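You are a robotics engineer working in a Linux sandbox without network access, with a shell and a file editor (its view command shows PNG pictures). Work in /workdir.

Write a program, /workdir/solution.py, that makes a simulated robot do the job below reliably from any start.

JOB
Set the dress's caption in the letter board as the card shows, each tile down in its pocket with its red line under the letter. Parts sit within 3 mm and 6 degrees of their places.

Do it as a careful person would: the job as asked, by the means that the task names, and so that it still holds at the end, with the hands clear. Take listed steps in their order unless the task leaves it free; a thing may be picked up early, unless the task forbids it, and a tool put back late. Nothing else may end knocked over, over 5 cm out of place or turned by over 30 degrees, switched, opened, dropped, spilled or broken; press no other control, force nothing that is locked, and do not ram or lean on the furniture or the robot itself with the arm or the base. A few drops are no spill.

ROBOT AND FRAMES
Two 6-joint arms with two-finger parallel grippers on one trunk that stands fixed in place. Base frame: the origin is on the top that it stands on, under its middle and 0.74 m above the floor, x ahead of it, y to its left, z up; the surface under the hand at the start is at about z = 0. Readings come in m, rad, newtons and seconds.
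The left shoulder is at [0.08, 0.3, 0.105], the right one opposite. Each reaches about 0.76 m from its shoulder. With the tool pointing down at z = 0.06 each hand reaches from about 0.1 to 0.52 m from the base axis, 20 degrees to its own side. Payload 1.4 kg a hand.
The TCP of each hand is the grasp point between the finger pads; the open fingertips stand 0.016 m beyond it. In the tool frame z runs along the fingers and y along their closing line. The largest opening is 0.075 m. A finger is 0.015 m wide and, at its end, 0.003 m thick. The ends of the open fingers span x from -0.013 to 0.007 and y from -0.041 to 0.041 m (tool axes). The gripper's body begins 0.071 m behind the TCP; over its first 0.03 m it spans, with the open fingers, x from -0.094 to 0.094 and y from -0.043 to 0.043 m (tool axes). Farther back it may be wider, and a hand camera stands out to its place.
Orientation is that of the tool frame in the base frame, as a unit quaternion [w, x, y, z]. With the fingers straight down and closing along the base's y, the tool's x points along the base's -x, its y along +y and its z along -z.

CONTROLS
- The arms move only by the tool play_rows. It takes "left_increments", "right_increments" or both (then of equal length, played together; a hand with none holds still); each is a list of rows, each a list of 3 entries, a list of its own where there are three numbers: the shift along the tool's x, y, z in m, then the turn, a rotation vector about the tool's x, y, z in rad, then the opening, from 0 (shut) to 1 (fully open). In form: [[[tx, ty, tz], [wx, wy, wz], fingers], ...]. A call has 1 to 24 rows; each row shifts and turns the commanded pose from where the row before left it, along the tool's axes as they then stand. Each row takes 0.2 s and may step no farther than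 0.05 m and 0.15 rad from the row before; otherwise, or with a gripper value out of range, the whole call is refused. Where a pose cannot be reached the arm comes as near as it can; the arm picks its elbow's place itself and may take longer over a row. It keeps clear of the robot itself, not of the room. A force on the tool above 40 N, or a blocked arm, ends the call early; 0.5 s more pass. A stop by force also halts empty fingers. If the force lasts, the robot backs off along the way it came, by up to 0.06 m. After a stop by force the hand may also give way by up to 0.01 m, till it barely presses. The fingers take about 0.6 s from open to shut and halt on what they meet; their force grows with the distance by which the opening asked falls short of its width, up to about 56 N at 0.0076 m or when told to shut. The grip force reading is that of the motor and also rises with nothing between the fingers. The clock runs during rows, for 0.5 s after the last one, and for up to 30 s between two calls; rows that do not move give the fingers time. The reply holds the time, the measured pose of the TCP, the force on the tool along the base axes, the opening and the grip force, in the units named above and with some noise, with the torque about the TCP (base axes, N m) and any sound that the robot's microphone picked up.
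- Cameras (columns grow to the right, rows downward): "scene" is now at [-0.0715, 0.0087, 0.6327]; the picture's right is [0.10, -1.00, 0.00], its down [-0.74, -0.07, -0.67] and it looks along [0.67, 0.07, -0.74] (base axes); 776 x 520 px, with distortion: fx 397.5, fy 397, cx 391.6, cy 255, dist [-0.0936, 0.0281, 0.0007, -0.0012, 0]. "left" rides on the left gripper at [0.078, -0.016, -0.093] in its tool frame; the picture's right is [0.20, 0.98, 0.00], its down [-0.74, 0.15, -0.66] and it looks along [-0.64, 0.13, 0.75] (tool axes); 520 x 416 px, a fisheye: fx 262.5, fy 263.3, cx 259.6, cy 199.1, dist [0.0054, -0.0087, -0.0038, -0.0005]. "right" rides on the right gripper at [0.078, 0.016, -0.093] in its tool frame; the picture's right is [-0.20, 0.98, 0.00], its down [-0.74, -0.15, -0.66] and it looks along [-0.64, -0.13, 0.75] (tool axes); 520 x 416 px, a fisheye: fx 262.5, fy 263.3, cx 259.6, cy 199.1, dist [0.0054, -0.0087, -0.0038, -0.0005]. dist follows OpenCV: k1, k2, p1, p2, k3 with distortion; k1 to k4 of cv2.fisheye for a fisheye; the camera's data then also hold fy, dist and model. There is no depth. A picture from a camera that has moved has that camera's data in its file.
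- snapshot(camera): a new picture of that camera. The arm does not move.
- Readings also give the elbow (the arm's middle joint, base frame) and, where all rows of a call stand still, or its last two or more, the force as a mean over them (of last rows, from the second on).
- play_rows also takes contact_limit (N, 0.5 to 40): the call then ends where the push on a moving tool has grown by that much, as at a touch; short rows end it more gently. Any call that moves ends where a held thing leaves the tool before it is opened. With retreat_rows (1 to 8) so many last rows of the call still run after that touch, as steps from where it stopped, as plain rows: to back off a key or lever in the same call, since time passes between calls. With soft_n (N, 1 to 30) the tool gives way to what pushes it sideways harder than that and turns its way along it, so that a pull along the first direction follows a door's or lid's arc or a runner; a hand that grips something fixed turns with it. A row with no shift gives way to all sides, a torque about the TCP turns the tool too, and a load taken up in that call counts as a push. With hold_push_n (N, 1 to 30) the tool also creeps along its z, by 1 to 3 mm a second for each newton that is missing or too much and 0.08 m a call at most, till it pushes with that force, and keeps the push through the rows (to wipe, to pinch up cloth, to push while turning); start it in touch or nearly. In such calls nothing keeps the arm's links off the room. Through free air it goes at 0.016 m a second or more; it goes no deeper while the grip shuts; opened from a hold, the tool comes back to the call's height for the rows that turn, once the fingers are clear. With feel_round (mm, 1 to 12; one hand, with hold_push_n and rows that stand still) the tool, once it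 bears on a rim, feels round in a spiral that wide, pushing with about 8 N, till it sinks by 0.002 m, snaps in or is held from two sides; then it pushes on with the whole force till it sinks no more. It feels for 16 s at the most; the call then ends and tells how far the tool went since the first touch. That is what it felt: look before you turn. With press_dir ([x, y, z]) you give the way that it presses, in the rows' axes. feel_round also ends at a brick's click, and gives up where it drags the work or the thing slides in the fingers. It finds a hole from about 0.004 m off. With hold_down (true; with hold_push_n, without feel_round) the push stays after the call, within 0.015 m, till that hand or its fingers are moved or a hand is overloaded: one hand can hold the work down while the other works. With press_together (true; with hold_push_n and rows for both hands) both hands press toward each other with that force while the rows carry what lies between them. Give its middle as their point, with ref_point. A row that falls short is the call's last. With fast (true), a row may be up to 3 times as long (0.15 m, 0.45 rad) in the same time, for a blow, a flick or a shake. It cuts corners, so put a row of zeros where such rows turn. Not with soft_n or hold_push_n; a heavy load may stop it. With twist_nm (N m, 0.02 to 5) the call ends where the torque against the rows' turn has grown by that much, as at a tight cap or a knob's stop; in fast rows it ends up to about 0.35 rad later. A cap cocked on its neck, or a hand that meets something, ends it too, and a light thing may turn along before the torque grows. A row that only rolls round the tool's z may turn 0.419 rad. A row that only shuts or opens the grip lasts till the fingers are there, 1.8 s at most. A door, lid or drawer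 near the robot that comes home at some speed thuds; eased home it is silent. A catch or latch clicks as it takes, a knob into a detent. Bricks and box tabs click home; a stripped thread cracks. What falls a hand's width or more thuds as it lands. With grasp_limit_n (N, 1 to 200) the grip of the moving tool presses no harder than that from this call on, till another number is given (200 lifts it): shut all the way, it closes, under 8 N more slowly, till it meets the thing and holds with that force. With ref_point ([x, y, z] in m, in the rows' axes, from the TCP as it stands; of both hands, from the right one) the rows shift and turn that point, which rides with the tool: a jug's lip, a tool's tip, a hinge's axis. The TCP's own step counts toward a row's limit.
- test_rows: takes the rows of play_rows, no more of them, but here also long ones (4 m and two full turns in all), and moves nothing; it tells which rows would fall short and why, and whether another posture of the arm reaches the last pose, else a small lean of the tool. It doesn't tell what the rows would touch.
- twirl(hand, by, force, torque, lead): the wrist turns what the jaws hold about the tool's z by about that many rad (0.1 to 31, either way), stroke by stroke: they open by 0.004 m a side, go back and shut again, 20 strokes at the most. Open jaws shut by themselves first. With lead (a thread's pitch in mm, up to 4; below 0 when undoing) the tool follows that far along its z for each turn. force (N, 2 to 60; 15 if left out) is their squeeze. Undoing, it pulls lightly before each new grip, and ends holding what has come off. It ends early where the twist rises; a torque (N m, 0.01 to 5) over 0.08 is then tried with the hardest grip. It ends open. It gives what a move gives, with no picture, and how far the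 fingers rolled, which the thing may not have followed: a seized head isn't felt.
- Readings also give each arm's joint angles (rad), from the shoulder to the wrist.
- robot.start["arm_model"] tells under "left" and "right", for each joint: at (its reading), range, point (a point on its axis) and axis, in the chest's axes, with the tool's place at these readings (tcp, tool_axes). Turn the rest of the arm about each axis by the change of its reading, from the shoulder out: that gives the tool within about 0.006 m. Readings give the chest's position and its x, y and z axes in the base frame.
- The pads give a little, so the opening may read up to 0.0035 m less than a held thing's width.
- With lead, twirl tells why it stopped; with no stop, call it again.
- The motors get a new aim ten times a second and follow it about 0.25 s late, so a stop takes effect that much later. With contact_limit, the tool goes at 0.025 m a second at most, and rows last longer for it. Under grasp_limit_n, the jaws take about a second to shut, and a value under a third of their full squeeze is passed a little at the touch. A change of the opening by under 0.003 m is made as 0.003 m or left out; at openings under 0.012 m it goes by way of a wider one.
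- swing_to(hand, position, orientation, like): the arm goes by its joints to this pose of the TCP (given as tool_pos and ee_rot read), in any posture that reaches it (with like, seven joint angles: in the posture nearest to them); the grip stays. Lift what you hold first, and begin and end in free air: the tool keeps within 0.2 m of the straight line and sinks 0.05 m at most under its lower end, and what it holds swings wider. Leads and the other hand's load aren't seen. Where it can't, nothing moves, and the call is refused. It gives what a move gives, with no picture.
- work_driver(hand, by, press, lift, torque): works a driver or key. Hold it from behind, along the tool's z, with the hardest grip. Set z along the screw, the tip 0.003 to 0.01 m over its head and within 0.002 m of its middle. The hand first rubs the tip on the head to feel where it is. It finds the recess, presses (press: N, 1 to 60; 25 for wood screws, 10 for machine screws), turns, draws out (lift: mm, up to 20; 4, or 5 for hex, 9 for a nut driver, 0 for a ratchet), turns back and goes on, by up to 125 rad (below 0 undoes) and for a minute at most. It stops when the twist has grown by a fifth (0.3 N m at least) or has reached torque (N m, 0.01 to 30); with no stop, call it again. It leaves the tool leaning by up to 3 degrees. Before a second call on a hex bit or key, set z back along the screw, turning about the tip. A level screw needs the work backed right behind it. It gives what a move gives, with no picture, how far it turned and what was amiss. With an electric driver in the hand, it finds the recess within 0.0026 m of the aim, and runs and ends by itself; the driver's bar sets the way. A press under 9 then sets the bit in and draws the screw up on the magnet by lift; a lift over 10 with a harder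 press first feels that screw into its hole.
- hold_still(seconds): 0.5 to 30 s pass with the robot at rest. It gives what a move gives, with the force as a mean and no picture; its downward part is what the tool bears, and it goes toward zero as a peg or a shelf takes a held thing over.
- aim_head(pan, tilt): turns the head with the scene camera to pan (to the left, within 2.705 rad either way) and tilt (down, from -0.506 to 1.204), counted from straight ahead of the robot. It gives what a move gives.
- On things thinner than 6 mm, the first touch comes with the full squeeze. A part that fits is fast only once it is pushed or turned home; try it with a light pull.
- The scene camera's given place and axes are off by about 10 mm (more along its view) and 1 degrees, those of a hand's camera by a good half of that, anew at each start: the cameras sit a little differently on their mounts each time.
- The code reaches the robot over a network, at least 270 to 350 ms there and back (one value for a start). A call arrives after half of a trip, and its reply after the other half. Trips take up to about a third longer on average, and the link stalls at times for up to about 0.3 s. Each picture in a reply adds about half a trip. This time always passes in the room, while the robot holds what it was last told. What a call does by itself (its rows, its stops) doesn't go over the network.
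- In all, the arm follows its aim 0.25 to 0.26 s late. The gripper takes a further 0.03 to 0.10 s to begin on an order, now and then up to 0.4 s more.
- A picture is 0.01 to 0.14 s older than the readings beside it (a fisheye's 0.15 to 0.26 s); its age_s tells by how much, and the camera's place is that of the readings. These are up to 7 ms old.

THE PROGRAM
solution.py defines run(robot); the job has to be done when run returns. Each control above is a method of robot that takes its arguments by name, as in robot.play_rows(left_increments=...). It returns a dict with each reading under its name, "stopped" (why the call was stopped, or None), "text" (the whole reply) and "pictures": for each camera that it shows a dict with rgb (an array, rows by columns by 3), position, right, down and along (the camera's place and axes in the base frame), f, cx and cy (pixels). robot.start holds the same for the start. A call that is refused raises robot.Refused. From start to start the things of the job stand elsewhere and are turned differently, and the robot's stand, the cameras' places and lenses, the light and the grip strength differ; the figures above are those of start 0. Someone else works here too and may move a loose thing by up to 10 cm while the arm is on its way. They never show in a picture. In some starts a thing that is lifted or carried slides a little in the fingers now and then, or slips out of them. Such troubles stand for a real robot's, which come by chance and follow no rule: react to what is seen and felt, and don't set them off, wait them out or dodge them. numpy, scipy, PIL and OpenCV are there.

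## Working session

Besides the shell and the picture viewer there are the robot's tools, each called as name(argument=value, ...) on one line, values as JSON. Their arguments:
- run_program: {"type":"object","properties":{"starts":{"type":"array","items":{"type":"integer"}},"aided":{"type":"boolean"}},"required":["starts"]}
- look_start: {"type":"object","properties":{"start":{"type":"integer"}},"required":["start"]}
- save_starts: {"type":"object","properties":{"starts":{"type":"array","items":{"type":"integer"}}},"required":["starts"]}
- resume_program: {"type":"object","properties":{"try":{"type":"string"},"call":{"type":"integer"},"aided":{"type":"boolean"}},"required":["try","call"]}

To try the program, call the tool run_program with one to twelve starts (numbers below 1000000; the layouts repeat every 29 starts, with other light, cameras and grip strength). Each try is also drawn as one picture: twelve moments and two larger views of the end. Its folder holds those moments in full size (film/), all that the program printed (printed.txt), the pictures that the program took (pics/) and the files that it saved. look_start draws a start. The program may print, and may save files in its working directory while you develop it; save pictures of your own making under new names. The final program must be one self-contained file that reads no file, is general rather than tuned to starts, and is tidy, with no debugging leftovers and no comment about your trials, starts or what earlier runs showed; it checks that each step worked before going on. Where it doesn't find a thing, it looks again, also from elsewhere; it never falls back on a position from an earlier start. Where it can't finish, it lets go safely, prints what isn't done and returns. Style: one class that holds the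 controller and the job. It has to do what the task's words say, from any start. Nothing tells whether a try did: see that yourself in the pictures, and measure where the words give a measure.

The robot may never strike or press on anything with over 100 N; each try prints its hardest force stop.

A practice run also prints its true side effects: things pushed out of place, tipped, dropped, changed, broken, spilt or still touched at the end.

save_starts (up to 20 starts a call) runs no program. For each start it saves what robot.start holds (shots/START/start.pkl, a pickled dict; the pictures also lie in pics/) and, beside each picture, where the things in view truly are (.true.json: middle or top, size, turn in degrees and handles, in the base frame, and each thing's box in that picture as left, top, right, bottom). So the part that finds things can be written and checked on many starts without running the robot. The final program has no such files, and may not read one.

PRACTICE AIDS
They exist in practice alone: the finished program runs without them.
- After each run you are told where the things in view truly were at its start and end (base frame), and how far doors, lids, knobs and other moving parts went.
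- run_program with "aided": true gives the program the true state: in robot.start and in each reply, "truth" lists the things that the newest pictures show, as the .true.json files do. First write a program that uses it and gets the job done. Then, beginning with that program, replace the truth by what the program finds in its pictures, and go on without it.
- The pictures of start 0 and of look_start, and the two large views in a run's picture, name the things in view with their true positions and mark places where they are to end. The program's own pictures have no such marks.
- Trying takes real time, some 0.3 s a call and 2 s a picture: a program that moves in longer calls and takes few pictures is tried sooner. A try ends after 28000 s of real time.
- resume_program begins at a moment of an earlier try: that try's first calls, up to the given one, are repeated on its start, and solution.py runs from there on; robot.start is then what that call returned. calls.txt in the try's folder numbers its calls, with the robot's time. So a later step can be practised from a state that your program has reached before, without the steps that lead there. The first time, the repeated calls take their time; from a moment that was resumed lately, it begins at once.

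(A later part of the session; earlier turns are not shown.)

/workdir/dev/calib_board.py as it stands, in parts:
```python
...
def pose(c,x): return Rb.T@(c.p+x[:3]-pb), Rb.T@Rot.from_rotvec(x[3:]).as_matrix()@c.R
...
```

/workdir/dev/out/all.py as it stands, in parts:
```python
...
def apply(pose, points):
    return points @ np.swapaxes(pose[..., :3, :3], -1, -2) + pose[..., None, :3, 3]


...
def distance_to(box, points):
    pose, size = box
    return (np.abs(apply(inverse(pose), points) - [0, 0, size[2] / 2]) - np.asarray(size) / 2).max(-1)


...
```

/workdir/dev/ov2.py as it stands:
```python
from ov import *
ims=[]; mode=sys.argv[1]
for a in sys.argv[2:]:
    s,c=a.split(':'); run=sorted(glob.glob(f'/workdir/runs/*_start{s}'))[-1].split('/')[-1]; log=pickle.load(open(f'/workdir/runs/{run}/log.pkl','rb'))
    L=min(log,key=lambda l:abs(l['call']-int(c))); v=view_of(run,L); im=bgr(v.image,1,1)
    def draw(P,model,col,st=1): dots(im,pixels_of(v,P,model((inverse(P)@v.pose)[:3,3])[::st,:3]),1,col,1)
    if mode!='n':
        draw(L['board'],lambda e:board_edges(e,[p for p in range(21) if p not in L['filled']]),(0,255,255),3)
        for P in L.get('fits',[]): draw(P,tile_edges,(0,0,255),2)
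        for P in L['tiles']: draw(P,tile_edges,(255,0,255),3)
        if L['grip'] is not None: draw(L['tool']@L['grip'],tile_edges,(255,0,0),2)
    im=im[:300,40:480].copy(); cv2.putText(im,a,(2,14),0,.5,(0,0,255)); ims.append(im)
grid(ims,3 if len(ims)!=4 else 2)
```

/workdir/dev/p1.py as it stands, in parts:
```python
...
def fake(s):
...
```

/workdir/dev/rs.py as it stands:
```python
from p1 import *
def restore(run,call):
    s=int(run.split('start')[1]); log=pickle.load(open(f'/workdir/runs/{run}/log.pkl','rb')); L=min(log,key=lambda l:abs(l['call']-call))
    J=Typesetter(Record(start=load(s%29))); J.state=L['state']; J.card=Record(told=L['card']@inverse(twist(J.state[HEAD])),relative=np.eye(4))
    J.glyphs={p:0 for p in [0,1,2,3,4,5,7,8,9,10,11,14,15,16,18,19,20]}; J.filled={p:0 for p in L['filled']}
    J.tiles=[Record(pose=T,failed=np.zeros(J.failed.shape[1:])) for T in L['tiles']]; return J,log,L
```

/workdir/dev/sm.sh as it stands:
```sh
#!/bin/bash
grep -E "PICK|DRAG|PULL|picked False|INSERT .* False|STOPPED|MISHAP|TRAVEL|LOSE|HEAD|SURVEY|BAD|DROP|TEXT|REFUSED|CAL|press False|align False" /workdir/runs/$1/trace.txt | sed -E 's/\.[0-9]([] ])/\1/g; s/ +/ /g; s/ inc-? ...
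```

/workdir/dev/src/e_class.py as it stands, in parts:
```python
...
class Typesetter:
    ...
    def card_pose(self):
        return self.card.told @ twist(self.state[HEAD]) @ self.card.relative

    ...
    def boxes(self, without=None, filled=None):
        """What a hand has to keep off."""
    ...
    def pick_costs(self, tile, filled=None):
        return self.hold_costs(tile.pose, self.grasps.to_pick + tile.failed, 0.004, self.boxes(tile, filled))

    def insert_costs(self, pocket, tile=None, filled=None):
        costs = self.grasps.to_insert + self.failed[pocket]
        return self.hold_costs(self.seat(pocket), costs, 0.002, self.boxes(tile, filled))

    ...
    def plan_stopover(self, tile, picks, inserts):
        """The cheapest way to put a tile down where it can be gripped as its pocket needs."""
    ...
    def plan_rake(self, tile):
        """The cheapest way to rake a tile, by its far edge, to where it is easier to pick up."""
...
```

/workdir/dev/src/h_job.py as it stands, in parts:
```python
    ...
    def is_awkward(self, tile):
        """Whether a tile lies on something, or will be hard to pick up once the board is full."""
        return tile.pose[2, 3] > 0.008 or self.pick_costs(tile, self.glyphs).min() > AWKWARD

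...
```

run_program(starts=[62,63,70,74,77,60,47,49])

```text
start 62: the program ran to its end; ended at 1115 s after 615 calls; force stops 0; side effects: none; picture: runs/021_start62/film.png
truly, at the start (base frame, m): letter board middle [0.435, -0.03, 0.01], turned 0.0 degrees; letter tile middle [0.303, 0.34, 0.01], turned 145.0 degrees; letter tile middle [0.557, -0.269, 0.01], turned -21.0 degrees; letter tile middle [0.141, -0.241, 0.01], turned 22.0 degrees; letter tile middle [0.414, 0.23, 0.01], turned -150.0 degrees; letter tile middle [0.434, -0.181, 0.01], turned 23.0 degrees; letter tile middle [0.329, 0.238, 0.01], turned 79.0 degrees; letter tile middle [0.484, 0.327, 0.01], turned 75.0 degrees; letter tile middle [0.542, 0.125, 0.01], turned 73.0 degrees; letter tile middle [0.245, 0.157, 0.01], turned 141.0 degrees; letter tile middle [0.58, 0.217, 0.01], turned -17.0 degrees; letter tile middle [0.36, -0.305, 0.01], turned -43.0 degrees; letter tile middle [0.497, -0.348, 0.01], turned -88.0 degrees; letter tile middle [0.218, -0.309, 0.01], turned -74.0 degrees; letter tile middle [0.584, -0.203, 0.01], turned 48.0 degrees; letter tile middle [0.43, 0.15, 0.01], turned 118.0 degrees
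truly, at the end (base frame, m): letter board middle [0.435, -0.03, 0.01], turned 0.0 degrees; letter tile middle [0.435, 0.02, 0.022], turned 1.0 degrees; letter tile middle [0.477, 0.02, 0.022], turned -1.0 degrees; letter tile middle [0.393, 0.02, 0.022], turned 0.0 degrees; letter tile middle [0.309, 0.02, 0.022], turned 1.0 degrees; letter tile middle [0.393, -0.04, 0.022], turned 0.0 degrees; letter tile middle [0.519, 0.02, 0.022], turned 0.0 degrees; letter tile middle [0.309, -0.04, 0.022], turned -1.0 degrees; letter tile middle [0.351, -0.041, 0.022], turned 0.0 degrees; letter tile middle [0.351, 0.02, 0.022], turned 0.0 degrees; letter tile middle [0.434, -0.04, 0.022], turned 0.0 degrees; letter tile middle [0.476, -0.04, 0.022], turned 0.0 degrees; letter tile middle [0.309, -0.1, 0.022], turned 0.0 degrees; letter tile middle [0.392, -0.101, 0.022], turned 0.0 degrees; letter tile middle [0.351, -0.101, 0.022], turned 0.0 degrees; letter tile middle [0.477, -0.101, 0.022], turned -1.0 degrees
filled 17 calls 613 cpu 62 wall 1019 {'head': 1, 'rest': 3, 'survey': 1, 'pick': 21, 'in': 17, 'down': 4, 'lose': 1, 'text': 4, 'refused': 2, 'mishap': 2, 'nopick': 2, 'inspect': 1}

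start 63: the program ran to its end; ended at 1480 s after 769 calls; force stops 0; side effects: none; picture: runs/021_start63/film.png
truly, at the start (base frame, m): letter board middle [0.536, -0.051, 0.01], turned -90.0 degrees; letter tile middle [0.638, 0.298, 0.01], turned 100.0 degrees; letter tile middle [0.578, -0.306, 0.01], turned 149.0 degrees; letter tile middle [0.419, -0.324, 0.01], turned -135.0 degrees; letter tile middle [0.437, 0.268, 0.01], turned -173.0 degrees; letter tile middle [0.476, -0.255, 0.01], turned 26.0 degrees; letter tile middle [0.388, 0.327, 0.01], turned 58.0 degrees; letter tile middle [0.407, 0.158, 0.01], turned 163.0 degrees; letter tile middle [0.582, 0.22, 0.01], turned 40.0 degrees; letter tile middle [0.327, -0.033, 0.01], turned -135.0 degrees; letter tile middle [0.257, 0.112, 0.01], turned -62.0 degrees; letter tile middle [0.675, -0.296, 0.01], turned -119.0 degrees; letter tile middle [0.378, -0.207, 0.01], turned 149.0 degrees; letter tile middle [0.508, -0.466, 0.01], turned -81.0 degrees; letter tile middle [0.23, -0.345, 0.01], turned 128.0 degrees; letter tile middle [0.33, 0.216, 0.01], turned 38.0 degrees
truly, at the end (base frame, m): letter board middle [0.541, -0.052, 0.01], turned -91.0 degrees; letter tile middle [0.593, 0.073, 0.022], turned -91.0 degrees; letter tile middle [0.532, -0.01, 0.022], turned -91.0 degrees; letter tile middle [0.591, -0.011, 0.022], turned -91.0 degrees; letter tile middle [0.591, -0.053, 0.022], turned -91.0 degrees; letter tile middle [0.59, -0.095, 0.022], turned -91.0 degrees; letter tile middle [0.59, -0.137, 0.022], turned -91.0 degrees; letter tile middle [0.534, 0.074, 0.022], turned -91.0 degrees; letter tile middle [0.533, 0.033, 0.022], turned -91.0 degrees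; letter tile middle [0.592, 0.032, 0.022], turned -91.0 degrees; letter tile middle [0.531, -0.052, 0.022], turned -92.0 degrees; letter tile middle [0.531, -0.094, 0.022], turned -91.0 degrees; letter tile middle [0.474, 0.075, 0.022], turned -91.0 degrees; letter tile middle [0.473, 0.034, 0.022], turned -91.0 degrees; letter tile middle [0.472, -0.009, 0.022], turned -92.0 degrees; letter tile middle [0.471, -0.092, 0.022], turned -91.0 degrees
filled 17 calls 769 cpu 95 wall 1382 {'head': 2, 'survey': 1, 'lose': 1, 'nopick': 2, 'pick': 26, 'in': 17, 'mishap': 2, 'nopress': 4, 'notin': 1, 'down': 9, 'inspect': 1}

start 70: the program ran to its end; ended at 1780 s after 993 calls; force stops 0; side effects: none; picture: runs/021_start70/film.png
truly, at the start (base frame, m): letter board middle [0.522, 0.049, 0.01], turned -92.0 degrees; letter tile middle [0.682, 0.402, 0.01], turned -143.0 degrees; letter tile middle [0.411, -0.154, 0.01], turned -109.0 degrees; letter tile middle [0.39, -0.235, 0.01], turned -61.0 degrees; letter tile middle [0.681, 0.193, 0.01], turned 41.0 degrees; letter tile middle [0.689, -0.031, 0.01], turned -158.0 degrees; letter tile middle [0.466, 0.375, 0.01], turned -62.0 degrees; letter tile middle [0.325, 0.35, 0.01], turned -119.0 degrees; letter tile middle [0.366, 0.121, 0.01], turned 81.0 degrees; letter tile middle [0.364, 0.046, 0.01], turned 174.0 degrees; letter tile middle [0.577, 0.289, 0.01], turned 150.0 degrees; letter tile middle [0.289, -0.147, 0.01], turned 130.0 degrees; letter tile middle [0.295, -0.021, 0.01], turned -169.0 degrees; letter tile middle [0.505, -0.199, 0.01], turned 142.0 degrees; letter tile middle [0.682, -0.227, 0.01], turned 71.0 degrees; letter tile middle [0.687, 0.306, 0.01], turned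 23.0 degrees
truly, at the end (base frame, m): letter board middle [0.522, 0.049, 0.01], turned -92.0 degrees; letter tile middle [0.572, 0.047, 0.022], turned -92.0 degrees; letter tile middle [0.574, 0.132, 0.022], turned -92.0 degrees; letter tile middle [0.573, 0.09, 0.022], turned -93.0 degrees; letter tile middle [0.576, 0.173, 0.022], turned -92.0 degrees; letter tile middle [0.653, -0.075, 0.01], turned -146.0 degrees; letter tile middle [0.569, -0.036, 0.022], turned -92.0 degrees; letter tile middle [0.516, 0.175, 0.022], turned -92.0 degrees; letter tile middle [0.515, 0.133, 0.022], turned -92.0 degrees; letter tile middle [0.57, 0.005, 0.022], turned -92.0 degrees; letter tile middle [0.512, 0.05, 0.022], turned -92.0 degrees; letter tile middle [0.51, 0.008, 0.022], turned -92.0 degrees; letter tile middle [0.456, 0.178, 0.022], turned -92.0 degrees; letter tile middle [0.454, 0.094, 0.022], turned -92.0 degrees; letter tile middle [0.455, 0.136, 0.022], turned -91.0 degrees; letter tile middle [0.451, 0.01, 0.022], turned -92.0 degrees
Not done: no tile is set in row 2, place 3.
filled 16 calls 993 cpu 141 wall 1532 {'head': 2, 'survey': 3, 'drag': 2, 'lose': 2, 'pick': 21, 'in': 16, 'down': 5, 'unfit': 26, 'nopick': 26}

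start 74: the program ran to its end; ended at 1481 s after 783 calls; force stops 0; side effects: none; picture: runs/021_start74/film.png
truly, at the start (base frame, m): letter board middle [0.543, -0.016, 0.01], turned -178.0 degrees; letter tile middle [0.314, 0.334, 0.01], turned -105.0 degrees; letter tile middle [0.596, -0.383, 0.01], turned -131.0 degrees; letter tile middle [0.282, -0.211, 0.01], turned 115.0 degrees; letter tile middle [0.473, 0.35, 0.01], turned -107.0 degrees; letter tile middle [0.531, -0.361, 0.01], turned 30.0 degrees; letter tile middle [0.447, 0.143, 0.01], turned 161.0 degrees; letter tile middle [0.308, -0.018, 0.01], turned 117.0 degrees; letter tile middle [0.769, 0.309, 0.01], turned -172.0 degrees; letter tile middle [0.277, 0.214, 0.01], turned -167.0 degrees; letter tile middle [0.292, 0.148, 0.01], turned -109.0 degrees; letter tile middle [0.664, -0.285, 0.01], turned 76.0 degrees; letter tile middle [0.399, -0.197, 0.01], turned -140.0 degrees; letter tile middle [0.523, -0.26, 0.01], turned 143.0 degrees; letter tile middle [0.479, -0.196, 0.01], turned 175.0 degrees; letter tile middle [0.472, 0.263, 0.01], turned -27.0 degrees
truly, at the end (base frame, m): letter board middle [0.519, -0.013, 0.01], turned -178.0 degrees; letter tile middle [0.52, -0.063, 0.022], turned -178.0 degrees; letter tile middle [0.605, -0.059, 0.022], turned -178.0 degrees; letter tile middle [0.563, -0.062, 0.022], turned -177.0 degrees; letter tile middle [0.646, -0.058, 0.022], turned -177.0 degrees; letter tile middle [0.479, -0.065, 0.022], turned -178.0 degrees; letter tile middle [0.437, -0.066, 0.022], turned -177.0 degrees; letter tile middle [0.644, 0.002, 0.022], turned -177.0 degrees; letter tile middle [0.602, 0.0, 0.022], turned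 -177.0 degrees; letter tile middle [0.56, -0.001, 0.022], turned -178.0 degrees; letter tile middle [0.518, -0.004, 0.022], turned -178.0 degrees; letter tile middle [0.476, -0.006, 0.022], turned -178.0 degrees; letter tile middle [0.641, 0.061, 0.022], turned -178.0 degrees; letter tile middle [0.557, 0.058, 0.022], turned -178.0 degrees; letter tile middle [0.599, 0.06, 0.022], turned -177.0 degrees; letter tile middle [0.473, 0.055, 0.022], turned -178.0 degrees
filled 17 calls 783 cpu 104 wall 1407 {'head': 6, 'survey': 1, 'pull': 1, 'drag': 1, 'lose': 1, 'pick': 22, 'nopress': 7, 'notin': 2, 'down': 5, 'in': 17, 'inspect': 1}

start 77: the program ran to its end; ended at 1455 s after 778 calls; force stops 0; side effects: none; picture: runs/021_start77/film.png
truly, at the start (base frame, m): letter board middle [0.53, 0.05, 0.01], turned -90.0 degrees; letter tile middle [0.529, 0.303, 0.01], turned -46.0 degrees; letter tile middle [0.393, -0.358, 0.01], turned -101.0 degrees; letter tile middle [0.597, -0.172, 0.01], turned -107.0 degrees; letter tile middle [0.396, 0.001, 0.01], turned -87.0 degrees; letter tile middle [0.271, -0.005, 0.01], turned -11.0 degrees; letter tile middle [0.418, 0.239, 0.01], turned -176.0 degrees; letter tile middle [0.313, 0.391, 0.01], turned -114.0 degrees; letter tile middle [0.359, 0.238, 0.01], turned -171.0 degrees; letter tile middle [0.348, 0.1, 0.01], turned 62.0 degrees; letter tile middle [0.409, 0.335, 0.01], turned -102.0 degrees; letter tile middle [0.322, -0.163, 0.01], turned 101.0 degrees; letter tile middle [0.714, -0.154, 0.01], turned 44.0 degrees; letter tile middle [0.478, -0.325, 0.01], turned 116.0 degrees; letter tile middle [0.462, -0.188, 0.01], turned -86.0 degrees; letter tile middle [0.595, 0.361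, 0.01], turned 26.0 degrees
truly, at the end (base frame, m): letter board middle [0.53, 0.05, 0.01], turned -90.0 degrees; letter tile middle [0.58, 0.176, 0.022], turned -89.0 degrees; letter tile middle [0.579, 0.008, 0.022], turned -90.0 degrees; letter tile middle [0.58, 0.092, 0.022], turned -90.0 degrees; letter tile middle [0.581, 0.05, 0.022], turned -90.0 degrees; letter tile middle [0.521, 0.092, 0.022], turned -90.0 degrees; letter tile middle [0.58, -0.034, 0.022], turned -90.0 degrees; letter tile middle [0.52, 0.176, 0.022], turned -90.0 degrees; letter tile middle [0.52, 0.134, 0.022], turned -90.0 degrees; letter tile middle [0.58, 0.134, 0.022], turned -89.0 degrees; letter tile middle [0.519, 0.008, 0.022], turned -90.0 degrees; letter tile middle [0.52, 0.05, 0.022], turned -90.0 degrees; letter tile middle [0.714, -0.154, 0.01], turned 44.0 degrees; letter tile middle [0.46, 0.092, 0.022], turned -90.0 degrees; letter tile middle [0.46, 0.134, 0.022], turned -89.0 degrees; letter tile middle [0.46, 0.007, 0.022], turned -90.0 degrees
Not done: no tile is set in row 3, place 1.
filled 16 calls 778 cpu 72 wall 1283 {'head': 2, 'survey': 3, 'pick': 22, 'in': 16, 'down': 6}

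start 60: the program ran to its end; ended at 1621 s after 844 calls; force stops 0; side effects: none; picture: runs/021_start60/film.png
truly, at the start (base frame, m): letter board middle [0.492, 0.04, 0.01], turned -87.0 degrees; letter tile middle [0.46, 0.456, 0.01], turned -113.0 degrees; letter tile middle [0.346, -0.17, 0.01], turned -31.0 degrees; letter tile middle [0.453, -0.168, 0.01], turned -133.0 degrees; letter tile middle [0.421, 0.245, 0.01], turned -12.0 degrees; letter tile middle [0.333, -0.073, 0.01], turned -79.0 degrees; letter tile middle [0.26, 0.346, 0.01], turned -117.0 degrees; letter tile middle [0.19, 0.21, 0.01], turned 63.0 degrees; letter tile middle [0.248, 0.112, 0.01], turned -156.0 degrees; letter tile middle [0.554, 0.355, 0.01], turned -113.0 degrees; letter tile middle [0.339, 0.124, 0.01], turned 154.0 degrees; letter tile middle [0.314, -0.004, 0.01], turned -142.0 degrees; letter tile middle [0.619, -0.227, 0.01], turned -163.0 degrees; letter tile middle [0.35, -0.304, 0.01], turned 94.0 degrees; letter tile middle [0.436, -0.344, 0.01], turned 98.0 degrees; letter tile middle [0.629, 0.389, 0.01], turned 56.0 degrees
truly, at the end (base frame, m): letter board middle [0.492, 0.04, 0.01], turned -87.0 degrees; letter tile middle [0.541, 0.043, 0.022], turned -86.0 degrees; letter tile middle [0.543, 0.001, 0.022], turned -87.0 degrees; letter tile middle [0.54, 0.085, 0.022], turned -87.0 degrees; letter tile middle [0.535, 0.168, 0.022], turned -87.0 degrees; letter tile middle [0.48, 0.082, 0.022], turned -87.0 degrees; letter tile middle [0.545, -0.041, 0.022], turned -87.0 degrees; letter tile middle [0.475, 0.165, 0.022], turned -87.0 degrees; letter tile middle [0.478, 0.124, 0.022], turned -87.0 degrees; letter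 tile middle [0.538, 0.127, 0.022], turned -87.0 degrees; letter tile middle [0.482, 0.04, 0.022], turned -87.0 degrees; letter tile middle [0.484, -0.002, 0.022], turned -87.0 degrees; letter tile middle [0.415, 0.163, 0.022], turned -87.0 degrees; letter tile middle [0.417, 0.12, 0.022], turned -87.0 degrees; letter tile middle [0.42, 0.079, 0.022], turned -87.0 degrees; letter tile middle [0.423, -0.005, 0.022], turned -87.0 degrees
filled 17 calls 844 cpu 78 wall 1478 {'head': 12, 'survey': 1, 'pick': 23, 'in': 17, 'rest': 1, 'down': 6, 'noalign': 10, 'notin': 3, 'inspect': 1}

start 47: the program ran to its end; ended at 1377 s after 729 calls; force stops 0; side effects: none; picture: runs/021_start47/film.png
truly, at the start (base frame, m): letter board middle [0.53, 0.05, 0.01], turned -90.0 degrees; letter tile middle [0.381, 0.341, 0.01], turned 69.0 degrees; letter tile middle [0.535, -0.369, 0.01], turned 15.0 degrees; letter tile middle [0.378, -0.171, 0.01], turned 68.0 degrees; letter tile middle [0.282, 0.086, 0.01], turned 151.0 degrees; letter tile middle [0.309, -0.119, 0.01], turned -171.0 degrees; letter tile middle [0.419, 0.261, 0.01], turned -5.0 degrees; letter tile middle [0.376, -0.046, 0.01], turned -93.0 degrees; letter tile middle [0.317, 0.223, 0.01], turned 59.0 degrees; letter tile middle [0.417, 0.474, 0.01], turned 53.0 degrees; letter tile middle [0.526, 0.283, 0.01], turned 7.0 degrees; letter tile middle [0.305, -0.359, 0.01], turned 31.0 degrees; letter tile middle [0.565, -0.15, 0.01], turned 165.0 degrees; letter tile middle [0.541, -0.228, 0.01], turned -118.0 degrees; letter tile middle [0.666, -0.221, 0.01], turned -155.0 degrees; letter tile middle [0.703, 0.244, 0.01], turned -118.0 degrees
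truly, at the end (base frame, m): letter board middle [0.53, 0.05, 0.01], turned -90.0 degrees; letter tile middle [0.58, 0.176, 0.022], turned -90.0 degrees; letter tile middle [0.58, 0.134, 0.022], turned -90.0 degrees; letter tile middle [0.58, 0.092, 0.022], turned -90.0 degrees; letter tile middle [0.58, 0.051, 0.022], turned -90.0 degrees; letter tile middle [0.581, 0.008, 0.022], turned -90.0 degrees; letter tile middle [0.58, -0.034, 0.022], turned -90.0 degrees; letter tile middle [0.52, 0.176, 0.022], turned -89.0 degrees; letter tile middle [0.52, 0.134, 0.022], turned -89.0 degrees; letter tile middle [0.52, 0.092, 0.022], turned -89.0 degrees; letter tile middle [0.521, 0.008, 0.022], turned -90.0 degrees; letter tile middle [0.52, 0.05, 0.022], turned -89.0 degrees; letter tile middle [0.46, 0.176, 0.022], turned -90.0 degrees; letter tile middle [0.46, 0.092, 0.022], turned -90.0 degrees; letter tile middle [0.46, 0.134, 0.022], turned -90.0 degrees; letter tile middle [0.461, 0.008, 0.022], turned -90.0 degrees
filled 17 calls 729 cpu 95 wall 1311 {'head': 4, 'survey': 1, 'pick': 24, 'in': 17, 'nopick': 1, 'down': 7, 'rest': 1, 'noalign': 1, 'inspect': 1}

start 49: the program ran to its end; ended at 1294 s after 694 calls; force stops 0; side effects: none; picture: runs/021_start49/film.png
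truly, at the start (base frame, m): letter board middle [0.48, 0.05, 0.01], turned -90.0 degrees; letter tile middle [0.669, 0.432, 0.01], turned -14.0 degrees; letter tile middle [0.328, 0.115, 0.01], turned -41.0 degrees; letter tile middle [0.598, -0.324, 0.01], turned 119.0 degrees; letter tile middle [0.4, 0.251, 0.01], turned 117.0 degrees; letter tile middle [0.348, -0.217, 0.01], turned 96.0 degrees; letter tile middle [0.51, 0.315, 0.01], turned 61.0 degrees; letter tile middle [0.341, -0.007, 0.01], turned 158.0 degrees; letter tile middle [0.335, 0.185, 0.01], turned 129.0 degrees; letter tile middle [0.676, 0.313, 0.01], turned -76.0 degrees; letter tile middle [0.549, 0.253, 0.01], turned -56.0 degrees; letter tile middle [0.345, -0.278, 0.01], turned 102.0 degrees; letter tile middle [0.514, -0.191, 0.01], turned 123.0 degrees; letter tile middle [0.428, -0.325, 0.01], turned -3.0 degrees; letter tile middle [0.528, -0.293, 0.01], turned 87.0 degrees; letter tile middle [0.313, 0.282, 0.01], turned 4.0 degrees
truly, at the end (base frame, m): letter board middle [0.48, 0.05, 0.01], turned -90.0 degrees; letter tile middle [0.531, 0.176, 0.022], turned -90.0 degrees; letter tile middle [0.53, 0.008, 0.022], turned -90.0 degrees; letter tile middle [0.53, 0.092, 0.022], turned -90.0 degrees; letter tile middle [0.53, 0.05, 0.022], turned -90.0 degrees; letter tile middle [0.53, 0.134, 0.022], turned -90.0 degrees; letter tile middle [0.53, -0.034, 0.022], turned -90.0 degrees; letter tile middle [0.471, 0.176, 0.022], turned -90.0 degrees; letter tile middle [0.47, 0.135, 0.022], turned -90.0 degrees; letter tile middle [0.47, 0.092, 0.022], turned -90.0 degrees; letter tile middle [0.471, 0.008, 0.022], turned -90.0 degrees; letter tile middle [0.47, 0.05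, 0.022], turned -88.0 degrees; letter tile middle [0.41, 0.177, 0.022], turned -90.0 degrees; letter tile middle [0.411, 0.134, 0.022], turned -90.0 degrees; letter tile middle [0.41, 0.093, 0.022], turned -90.0 degrees; letter tile middle [0.41, 0.008, 0.022], turned -90.0 degrees
filled 17 calls 694 cpu 71 wall 1184 {'head': 1, 'survey': 2, 'pick': 24, 'in': 17, 'lose': 2, 'nopick': 1, 'rest': 2, 'down': 7, 'inspect': 1}
```

```bash
cd /workdir/dev && ./sm.sh 021_start70 330 | grep -E "SURVEY|DRAG|LOSE|PICK E" | head -16; echo; ./sm.sh 021_start77 330 | grep -E "SURVEY|DRAG|LOSE|CAL|HEAD"; grep -m1 -B12 "picked False" /workdir/runs/021_start70/trace.txt | cut -c1-130
```

```text
 94 SURVEY 45 17 of 17 6:0.97(375,215,-0) E:0.99(368,46,0) R:0.97(370,120,-1) E:0.95(694,-30,-1) 5:0.98(686,-230,-0) S:0.99(292,-146,-1) 5:0.98(505,-197,1) L:0.98(390,-236,0) £:0.98(300,-21,-1) 2:0.98(275,-343,-1) E:0.98(413,-153,-0) D:0.96(321,350,-2) T:0.98(466,375,-1) S:0.99(577,290,-2) V:0.99(680,199,-1) U:0.95(686,311,-0) V
 94 DRAG E [693 -30 -0] right [-38 -32 0] tilt 50 cost 2.1
 108 LOSE E [693 -27 1]
 109 DRAGGED [693 -27 1] False
 109 PICK E [367 45 0] left q1 tilt40 -> 4 cost 1.5
 244 PICK E [ 412 -153 -0] left q1 tilt35 -> 1 cost 1.2
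 412 PICK E [659 -52 0] right q2 tilt45 -> [355 5] cost 2.3
 424 PICK E [655 -53 -0] right q2 tilt45 w43 -> [355 5] cost 2.9
 433 PICK E [650 -54 0] right q2 tilt46 -> [355 5] cost 3.4
 442 PICK E [655 -53 -0] right q2 tilt49 w43 -> [ 475 -145] cost 4.1
 449 PICK E [657 -53 0] right q2 tilt49 inc6 w41 -> [ 475 -145] cost 4.6
 456 PICK E [656 -54 0] right q2 tilt45 w50 -> [ 475 -145] cost 5.2
 465 PICK E [656 -52 -1] right q2 tilt45 inc6 w40 -> [ 445 -145] cost 5.8
 474 PICK E [656 -53 -0] right q2 tilt45 w43 -> [ 475 -145] cost 6.2
 483 PICK E [657 -53 -0] right q2 tilt45 inc6 w44 -> [ 445 -145] cost 6.9
 492 PICK E [658 -53 -0] right q2 tilt49 inc-6 w40 -> [ 475 -145] cost 7.3

 8 HEAD board [553 65 -90] 17
 32 HEAD board [533 49 -90] 17
 35 CAL left [ 0 0 0 -3 -1 0] [ 1 1 -1] [ 0 -0 0 -0 -0 1] tiles 9
 56 CAL right [-0 -0 -0 -1 0 -0] [ 0 0 -1] [-0 0 0 2 10 -1] tiles 11
 104 SURVEY 48 17 of 17 E:0.98(351,99,-0) L:0.98(596,-175,-2) £:0.97(715,-156,0) E:0.98(390,-359,-3) 5:0.97(478,-325,-1) S:0.98(324,-164,-1) 2:0.99(410,-262,-1) E:0.98(272,-6,-1) 5:0.97(460,-188,0) V:0.98(398,1,-1) R:0.98(354,240,-3) T:0.98(410,241,-2) S:0.97(403,334,-1) D:0.96(311,391,-1) V:0.98(532,304,-1) 6:0.98(447,441,1) U:
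 695 SURVEY 96 1 of 1 £:0.98(713,-156,0)
 776 SURVEY 81 1 of 1 £:0.98(713,-156,0)
 412     offset [ 0.5 -0.2 -0.3  0.2  0.0 -0.0]
 412   CHECK 7 ok
 412 INSERT 7 True
 412 PICK E [659.9 -52.4   0.2] right q2 tilt45 inc0 w38 -> [355.0   5.0] cost 2.3
 418   look r board True  0.95 54 [-2.6  2.9  1.9  0.2  0.2  0.1]
 419    nudge 1 [ 1.4 -0.4 -0.7] lead [-0.7  0.7  1.7]
 420   look r board False  None 
 420     tile found 0.56 50 [ 0.7 -0.3 -0.3  0.0  0.0  0.6]
 421    nudge 1 [ 0.9 -0.0  0.2] lead [-0.7  0.2  0.2]
 422   look r board False  None 
 422     tile NOTFOUND 0.00 0 [ 0.0  0.0 -0.0 -0.0 -0.0  0.0]
 424   look r board True  0.98 59 [ 0.4  1.6 -0.1  0.5  0.3 -0.0]
 424  picked False 0.0542 
```

```bash
cd /workdir/dev && python ov2.py f 70:418 70:420 70:422 && python - <<'E'
from rs import *
J,log,L=restore('021_start77',104)
t=[t for t in J.tiles if t.pose[0,3]>.7][0]
print(mm(t.pose),mm(J.card_pose()),J.pick_costs(t).min(1),J.is_awkward(t),J.plan_rake(t).cost)
print('dist to card',[distance_to(b,t.pose[None,:3,3]+[0,0,.01]).round(3) for b in J.boxes(t)[4:6]])
J0=fake(19); print(mm(J0.card_pose()), apply(J.card_pose(),np.array([[.213,-.1525,0]])),apply(J0.card_pose(),np.array([[.213,-.1525,0]])))
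J,log,L=restore('021_start70',418); print(apply(J.card_pose(),np.array([[.213,-.1525,0],[-.213,-.1525,0]])))
E
```

```text
[ 715.5 -155.7    0.2   -0.1   -0.    43.9] [799.1 102.6 133.8  46.4 -47.5 -80.9] [   inf 1.5833] False 1.7345417210440193
dist to card [array([0.045]), array([0.083])]
[795.3 104.3 133.6  46.3 -47.4 -80.7] [[ 0.7221 -0.1113  0.0036]] [[ 0.7187 -0.1098  0.0036]]
[[ 0.7407 -0.0974  0.0043]
 [ 0.7372  0.3285  0.0017]]
```

View /workdir/dev/out/a.png

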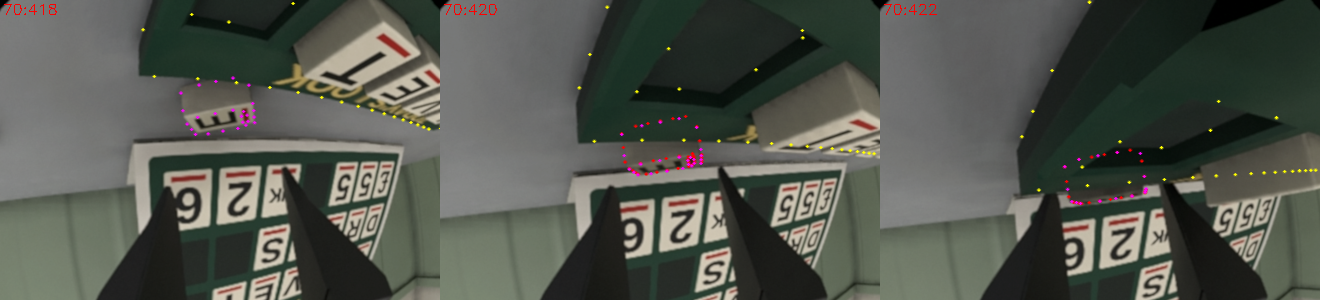

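```bash
cd /workdir/dev && python - <<'E'
from rs import *
J,log,L=restore('021_start77',776)
t=J.tiles[0]; p=J.pick_costs(t); print(p.min(1),J.plan_rake(t).cost,J.plan_stopover(t,p,J.insert_costs(14,t)).cost)
E
grep -B3 -A3 -m1 REFUSED /workdir/runs/021_start62/trace.txt | cut -c1-220; grep -E "PICK" /workdir/runs/021_start62/trace.txt | grep -E "\[ ?1[34][0-9]" | cut -c1-120;  echo; grep -m1 -B9 -A3 "align False" /workdir/runs/021_start60/trace.txt | cut -c1-120;  grep -E "align False|INSERT .* False" /workdir/runs/021_start60/trace.txt | tr '\n' ' '; echo; grep -m1 -B22 "press False" /workdir/runs/021_start63/trace.txt | cut -c1-120
```

```text
[   inf 1.4523] 1.7366026068070817 inf
 340 INSERT 10 True
 340 PICK L [ 142.7 -240.7    0.6] right q1 tilt5 inc0 w30 -> 2 cost 0.5
 344 TEXT right hand out of reach, approached as far as the arm can: row 19 (row 19: the arm would meet the robot's body; short by 0.006 m and 0.087 rad)
 344 REFUSED swing_to it found no way there; nothing moved
 345   look r board True  0.86 127 [ 0.7  0.7  0.3 -0.1 -0.0  0.1]
 346 TEXT right hand out of reach, approached as far as the arm can: row 1 (row 1: the arm would meet the robot's body; short by 0.009 m and 0.0 rad)
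 347 MISHAP
 340 PICK L [ 142.7 -240.7    0.6] right q1 tilt5 inc0 w30 -> 2 cost 0.5
 349 PICK L [ 143.2 -241.3   -0.9] right q3 tilt0 inc0 w30 -> [ 235.0 -115.0] cost 1.3
 356 PICK L [ 141.9 -241.0   -0.6] right q0 tilt-25 inc0 w38 -> [ 235.0 -115.0] cost 1.6

 492     offset [ 0.3 -0.5  8.8 -0.3 -0.2 -0.1]
 494    nudge 2 [-0.1 -0.5 -1.3] lead [0.4 1.5 2.5]
 495   look r board False  None 
 495     tile found 0.70 76 [ 0.0  0.1 -0.1  0.1 -0.1  0.1]
 495     offset [ 0.6 -0.2  8.8 -0.1 -0.3 -0.0]
 496    nudge 1 [-0.6  0.0 -1.5] lead [0.9 1.0 2.8]
 497   look r board False  None 
 497     tile clear 0.72 79 [ 0.2  0.1  0.1  0.1 -0.1  0.1]
 497     offset [ 0.3 -0.7  8.6 -0.1 -0.4 -0.0]
 497  align False
 503 HEAD board [493.7  39.5 -87.1] 17
 507   look r board False  None 
 507     tile clear 0.83 90 [-0.2  0.1 -0.1  0.1  0.1  0.1]
 497  align False  517  align False  539  align False  559  align False  560 INSERT 15 False  596  align False  616  align False  636  align False  656  align False  657 INSERT 15 False  745  align False  766  align False  772 INSERT 14 False 
 140    nudge 1 [0.3 0.6 1.0] lead [-0.3 -0.6 -1.0]
 141   look l board False  None 
 141     tile clear 0.96 44 [-0.9  1.1 -0.1  0.0  0.0  1.8]
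 144   look l board False  None 
 144     tile clear 0.74 34 [ 0.0 -1.1  0.9 -1.6 -0.0 -0.1]
 144  picked True 0.0292 [ 0.0  0.6 -0.1 -1.4 -0.0 -0.1]
 148   look l board True  0.71 196 [ 0.1 -0.7  0.5  0.7 -0.1  0.2]
 148     tile clear 0.76 35 [-0.0  0.2  0.1  0.9 -0.0  0.0]
 151    nudge 2 [ 0.0 -0.1 -1.5] lead [ 0.7 -0.1  1.1]
 152   look l board True  0.55 127 [1.1 1.2 0.8 0.1 0.0 0.2]
 152     tile clear 0.87 40 [ 0.1  0.2  0.4  0.1 -0.1 -0.0]
 152     offset [-0.6 -0.9  8.1 -0.0  0.3 -0.1]
 152  align True
 154   look l board True  0.47 89 [-0.6  0.1  0.2 -0.1  0.0 -0.3]
 154     tile found 0.65 30 [-0.8 -6.6  7.8 -0.0  0.6 -0.3]
 154     offset [-0.2 -5.8  8.1  0.6  0.6 -0.3]
 156   look l board True  0.45 90 [-0.8  1.5  0.7 -0.5  0.1  0.4]
 156     tile found 0.65 30 [ 1.0 -1.1  9.2 -7.3 -0.5  1.1]
 156     offset [ 1.8 -6.1 19.2 -7.8  0.0  1.1]
 158 MISHAP
 159   look l board True  0.40 45 [ 1.6  2.4  0.8  0.2  0.0 -0.3]
 159     tile clear 0.89 41 [-1.1  0.7  4.4  7.3 -1.3  2.1]
 159  press False
```

```bash
cd /workdir/dev && python ov2.py f 63:148 63:152 63:154 63:156 63:159 63:161 && grep -E "^ 1(5[89]|6[0-9]|7[0-9]) " /workdir/runs/021_start63/trace.txt | cut -c1-120 | head -24; grep -E "press False|PICK.*tilt[34]" /workdir/runs/021_start74/trace.txt | cut -c1-100 | head -20
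```

```text
 158 MISHAP
 159   look l board True  0.40 45 [ 1.6  2.4  0.8  0.2  0.0 -0.3]
 159     tile clear 0.89 41 [-1.1  0.7  4.4  7.3 -1.3  2.1]
 159  press False
 160 INSERT 3 False
 164   look l board False  None 
 164     tile found 0.61 28 [-1.0  6.4  0.5  5.9 -0.6  0.8]
 166 MISHAP
 169   look l board True  0.48 99 [ 2.2  3.0 -1.9 -0.6  0.3 -0.9]
 169 PUT DOWN
 169 PICK V [417.1 248.3  -2.1] left q1 tilt0 inc0 w30 -> [385.0  95.0] cost 2.7
 172   look l board False  None 
 173    nudge 1 [ 0.3 -0.5  0.3] lead [-0.5  0.6 -0.4]
 174   look l board False  None 
 174     tile clear 0.90 93 [ 1.2 -1.0  0.1  0.0 -0.0 -0.4]
 175    nudge 1 [-0.2 -0.3  0.5] lead [ 0.1  0.3 -0.6]
 176   look l board False  None 
 176     tile clear 0.96 99 [ 0.6  0.5 -0.1  0.0 -0.0  0.3]
 179   look l board False  None 
 179     tile clear 0.74 76 [-0.4  0.3 -0.3  1.2 -0.0 -0.0]
 179  picked True 0.0293 [-0.4  0.7 -1.0  1.4 -0.0 -0.0]
 145 PICK D [308.9 -19.4  -1.0] left q2 tilt49 inc0 w38 -> 7 cost 3.1
 168  press False
 187  press False
 195 PICK D [294.9 -26.5  -0.6] left q2 tilt49 inc0 w38 -> 7 cost 3.7
 240 PICK V [504.8 126.3  -1.0] right q2 tilt43 inc0 w38 -> 0 cost 1.9
 282 PICK £ [ 414.1 -175.5   -1.3] left q2 tilt43 inc0 w38 -> 14 cost 1.7
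 311 PICK R [741.3 308.0   0.5] left q2 tilt49 inc0 w38 -> 8 cost 2.9
 334  press False
 353 PICK E [ 598.1 -387.5    0.2] right q2 tilt35 inc0 w38 -> 1 cost 0.9
 397 PICK 5 [ 414.9 -175.8   -1.1] left q2 tilt35 inc0 w38 -> 15 cost 0.9
 425 PICK E [274.3 216.0   1.2] left q2 tilt35 inc0 w38 -> 9 cost 1.0
 473 PICK 5 [ 524.2 -262.6   -0.5] right q2 tilt43 inc0 w38 -> 16 cost 1.6
 516 PICK V [313.8 337.6  -2.2] left q2 tilt40 inc0 w38 -> 3 cost 1.3
 540 PICK S [ 665.7 -290.1   -0.4] right q3 tilt35 inc0 w30 -> 11 cost 1.2
 642  press False
 656  press False
 670  press False
 684  press False
```

View /workdir/dev/out/a.png

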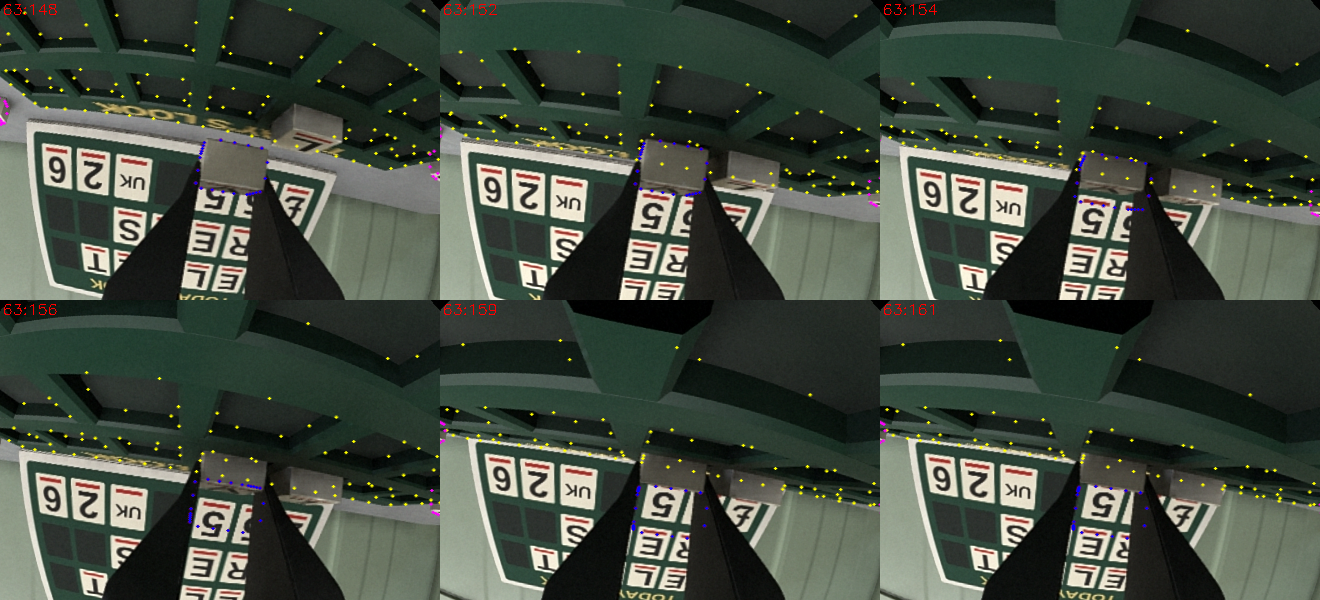

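```bash
cd /workdir/dev && f=/workdir/runs/021_start74/trace.txt; for c in 168 334 642; do grep -B5 -E "^ *$c  press False" $f | cut -c1-110; done; grep -E "^ *6[0-3][0-9] PICK" $f; python ov2.py f 74:168 74:334 74:642
```

```text
 166     tile clear 0.97 30 [-9.6 -1.0 -2.5 -1.4 -2.8 -0.3]
 166     offset [-5.5 -1.7  0.2  0.6 -3.2 -2.0]
 168   look l board False  0.37 34 [ 4.0  0.6  0.4 -0.1 -0.2  0.1]
 168     tile clear 0.79 27 [ 7.0  0.8  1.3 -3.0  1.3  0.8]
 168     offset [ 5.4  1.4  1.9 -1.0  2.3  1.5]
 168  press False
 332     tile clear 0.82 28 [-4.3  0.4  2.4  0.8  1.0  0.4]
 332     offset [-7.8 -1.7  8.0  1.9  2.1  1.2]
 334   look l board True  0.39 68 [-2.1 -1.2 -1.4 -0.4  0.0  0.4]
 334     tile clear 0.81 29 [ 0.2  0.2  0.1  0.1 -0.4  0.0]
 334     offset [ 1.3  3.7  7.0 -0.0  0.4 -0.6]
 334  press False
 640     tile clear 0.78 80 [-0.1 -0.1 -0.0 -0.0  0.1  0.0]
 640     offset [-0.7  1.1  8.1  0.9  1.0 -0.0]
 642   look l board True  0.71 123 [-0.6  0.2  0.1 -0.2 -0.1  0.1]
 642     tile clear 0.86 79 [ 0.7 -0.1  0.1 -0.0 -0.5  0.0]
 642     offset [ 2.5 -0.8  7.2  1.0  0.2 -0.3]
 642  press False
 615 PICK T [448.2 142.4  -1.1] left q2 tilt25 inc0 w38 -> 5 cost 0.4
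```

View /workdir/dev/out/a.png

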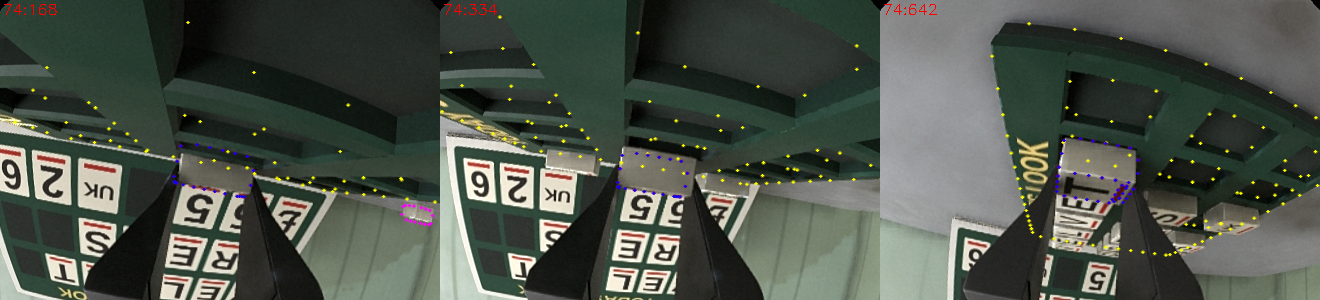

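```bash
cd /workdir/dev && f=/workdir/runs/021_start74/trace.txt; awk '$1>=622 && $1<=705' $f | grep -E "offset|press|INSERT|PICK|picked|nudge" | cut -c1-90 | sed -n '1,16p;44,70p'; python ov2.py n 74:636 74:638 74:656
```

```text
 625  picked True 0.0371 [ 0.6 -0.1  0.1  0.0 -1.2  0.0]
 635    nudge 1 [ 0.2 -0.8 -0.3] lead [-0.3  0.7  0.1]
 636     offset [ 0.2  0.9 10.3  0.4 -0.4 -0.3]
 638     offset [-0.7  1.5  7.8  0.7  0.6 -0.3]
 640     offset [-0.7  1.1  8.1  0.9  1.0 -0.0]
 642     offset [ 2.5 -0.8  7.2  1.0  0.2 -0.3]
 642  press False
 649    nudge 2 [ 0.1 -0.1  0.0] lead [ 0.0 -0.6  1.0]
 650     offset [ 0.2  0.1 10.2 -0.1  0.2 -0.0]
 652     offset [-1.7  1.9  8.0  0.5  1.0 -0.2]
 654     offset [-1.4  1.3  8.1  0.9  1.3 -0.2]
 656     offset [ 3.8 -0.1  2.2  0.7 -0.0 -0.3]
 656  press False
 663    nudge 2 [-0.2  0.5 -0.8] lead [1.3 0.3 1.2]
 664     offset [ 0.5 -0.5  9.0 -0.1 -0.5 -0.0]
 666     offset [-1.4  1.2  8.2  0.8  0.9 -0.2]
```

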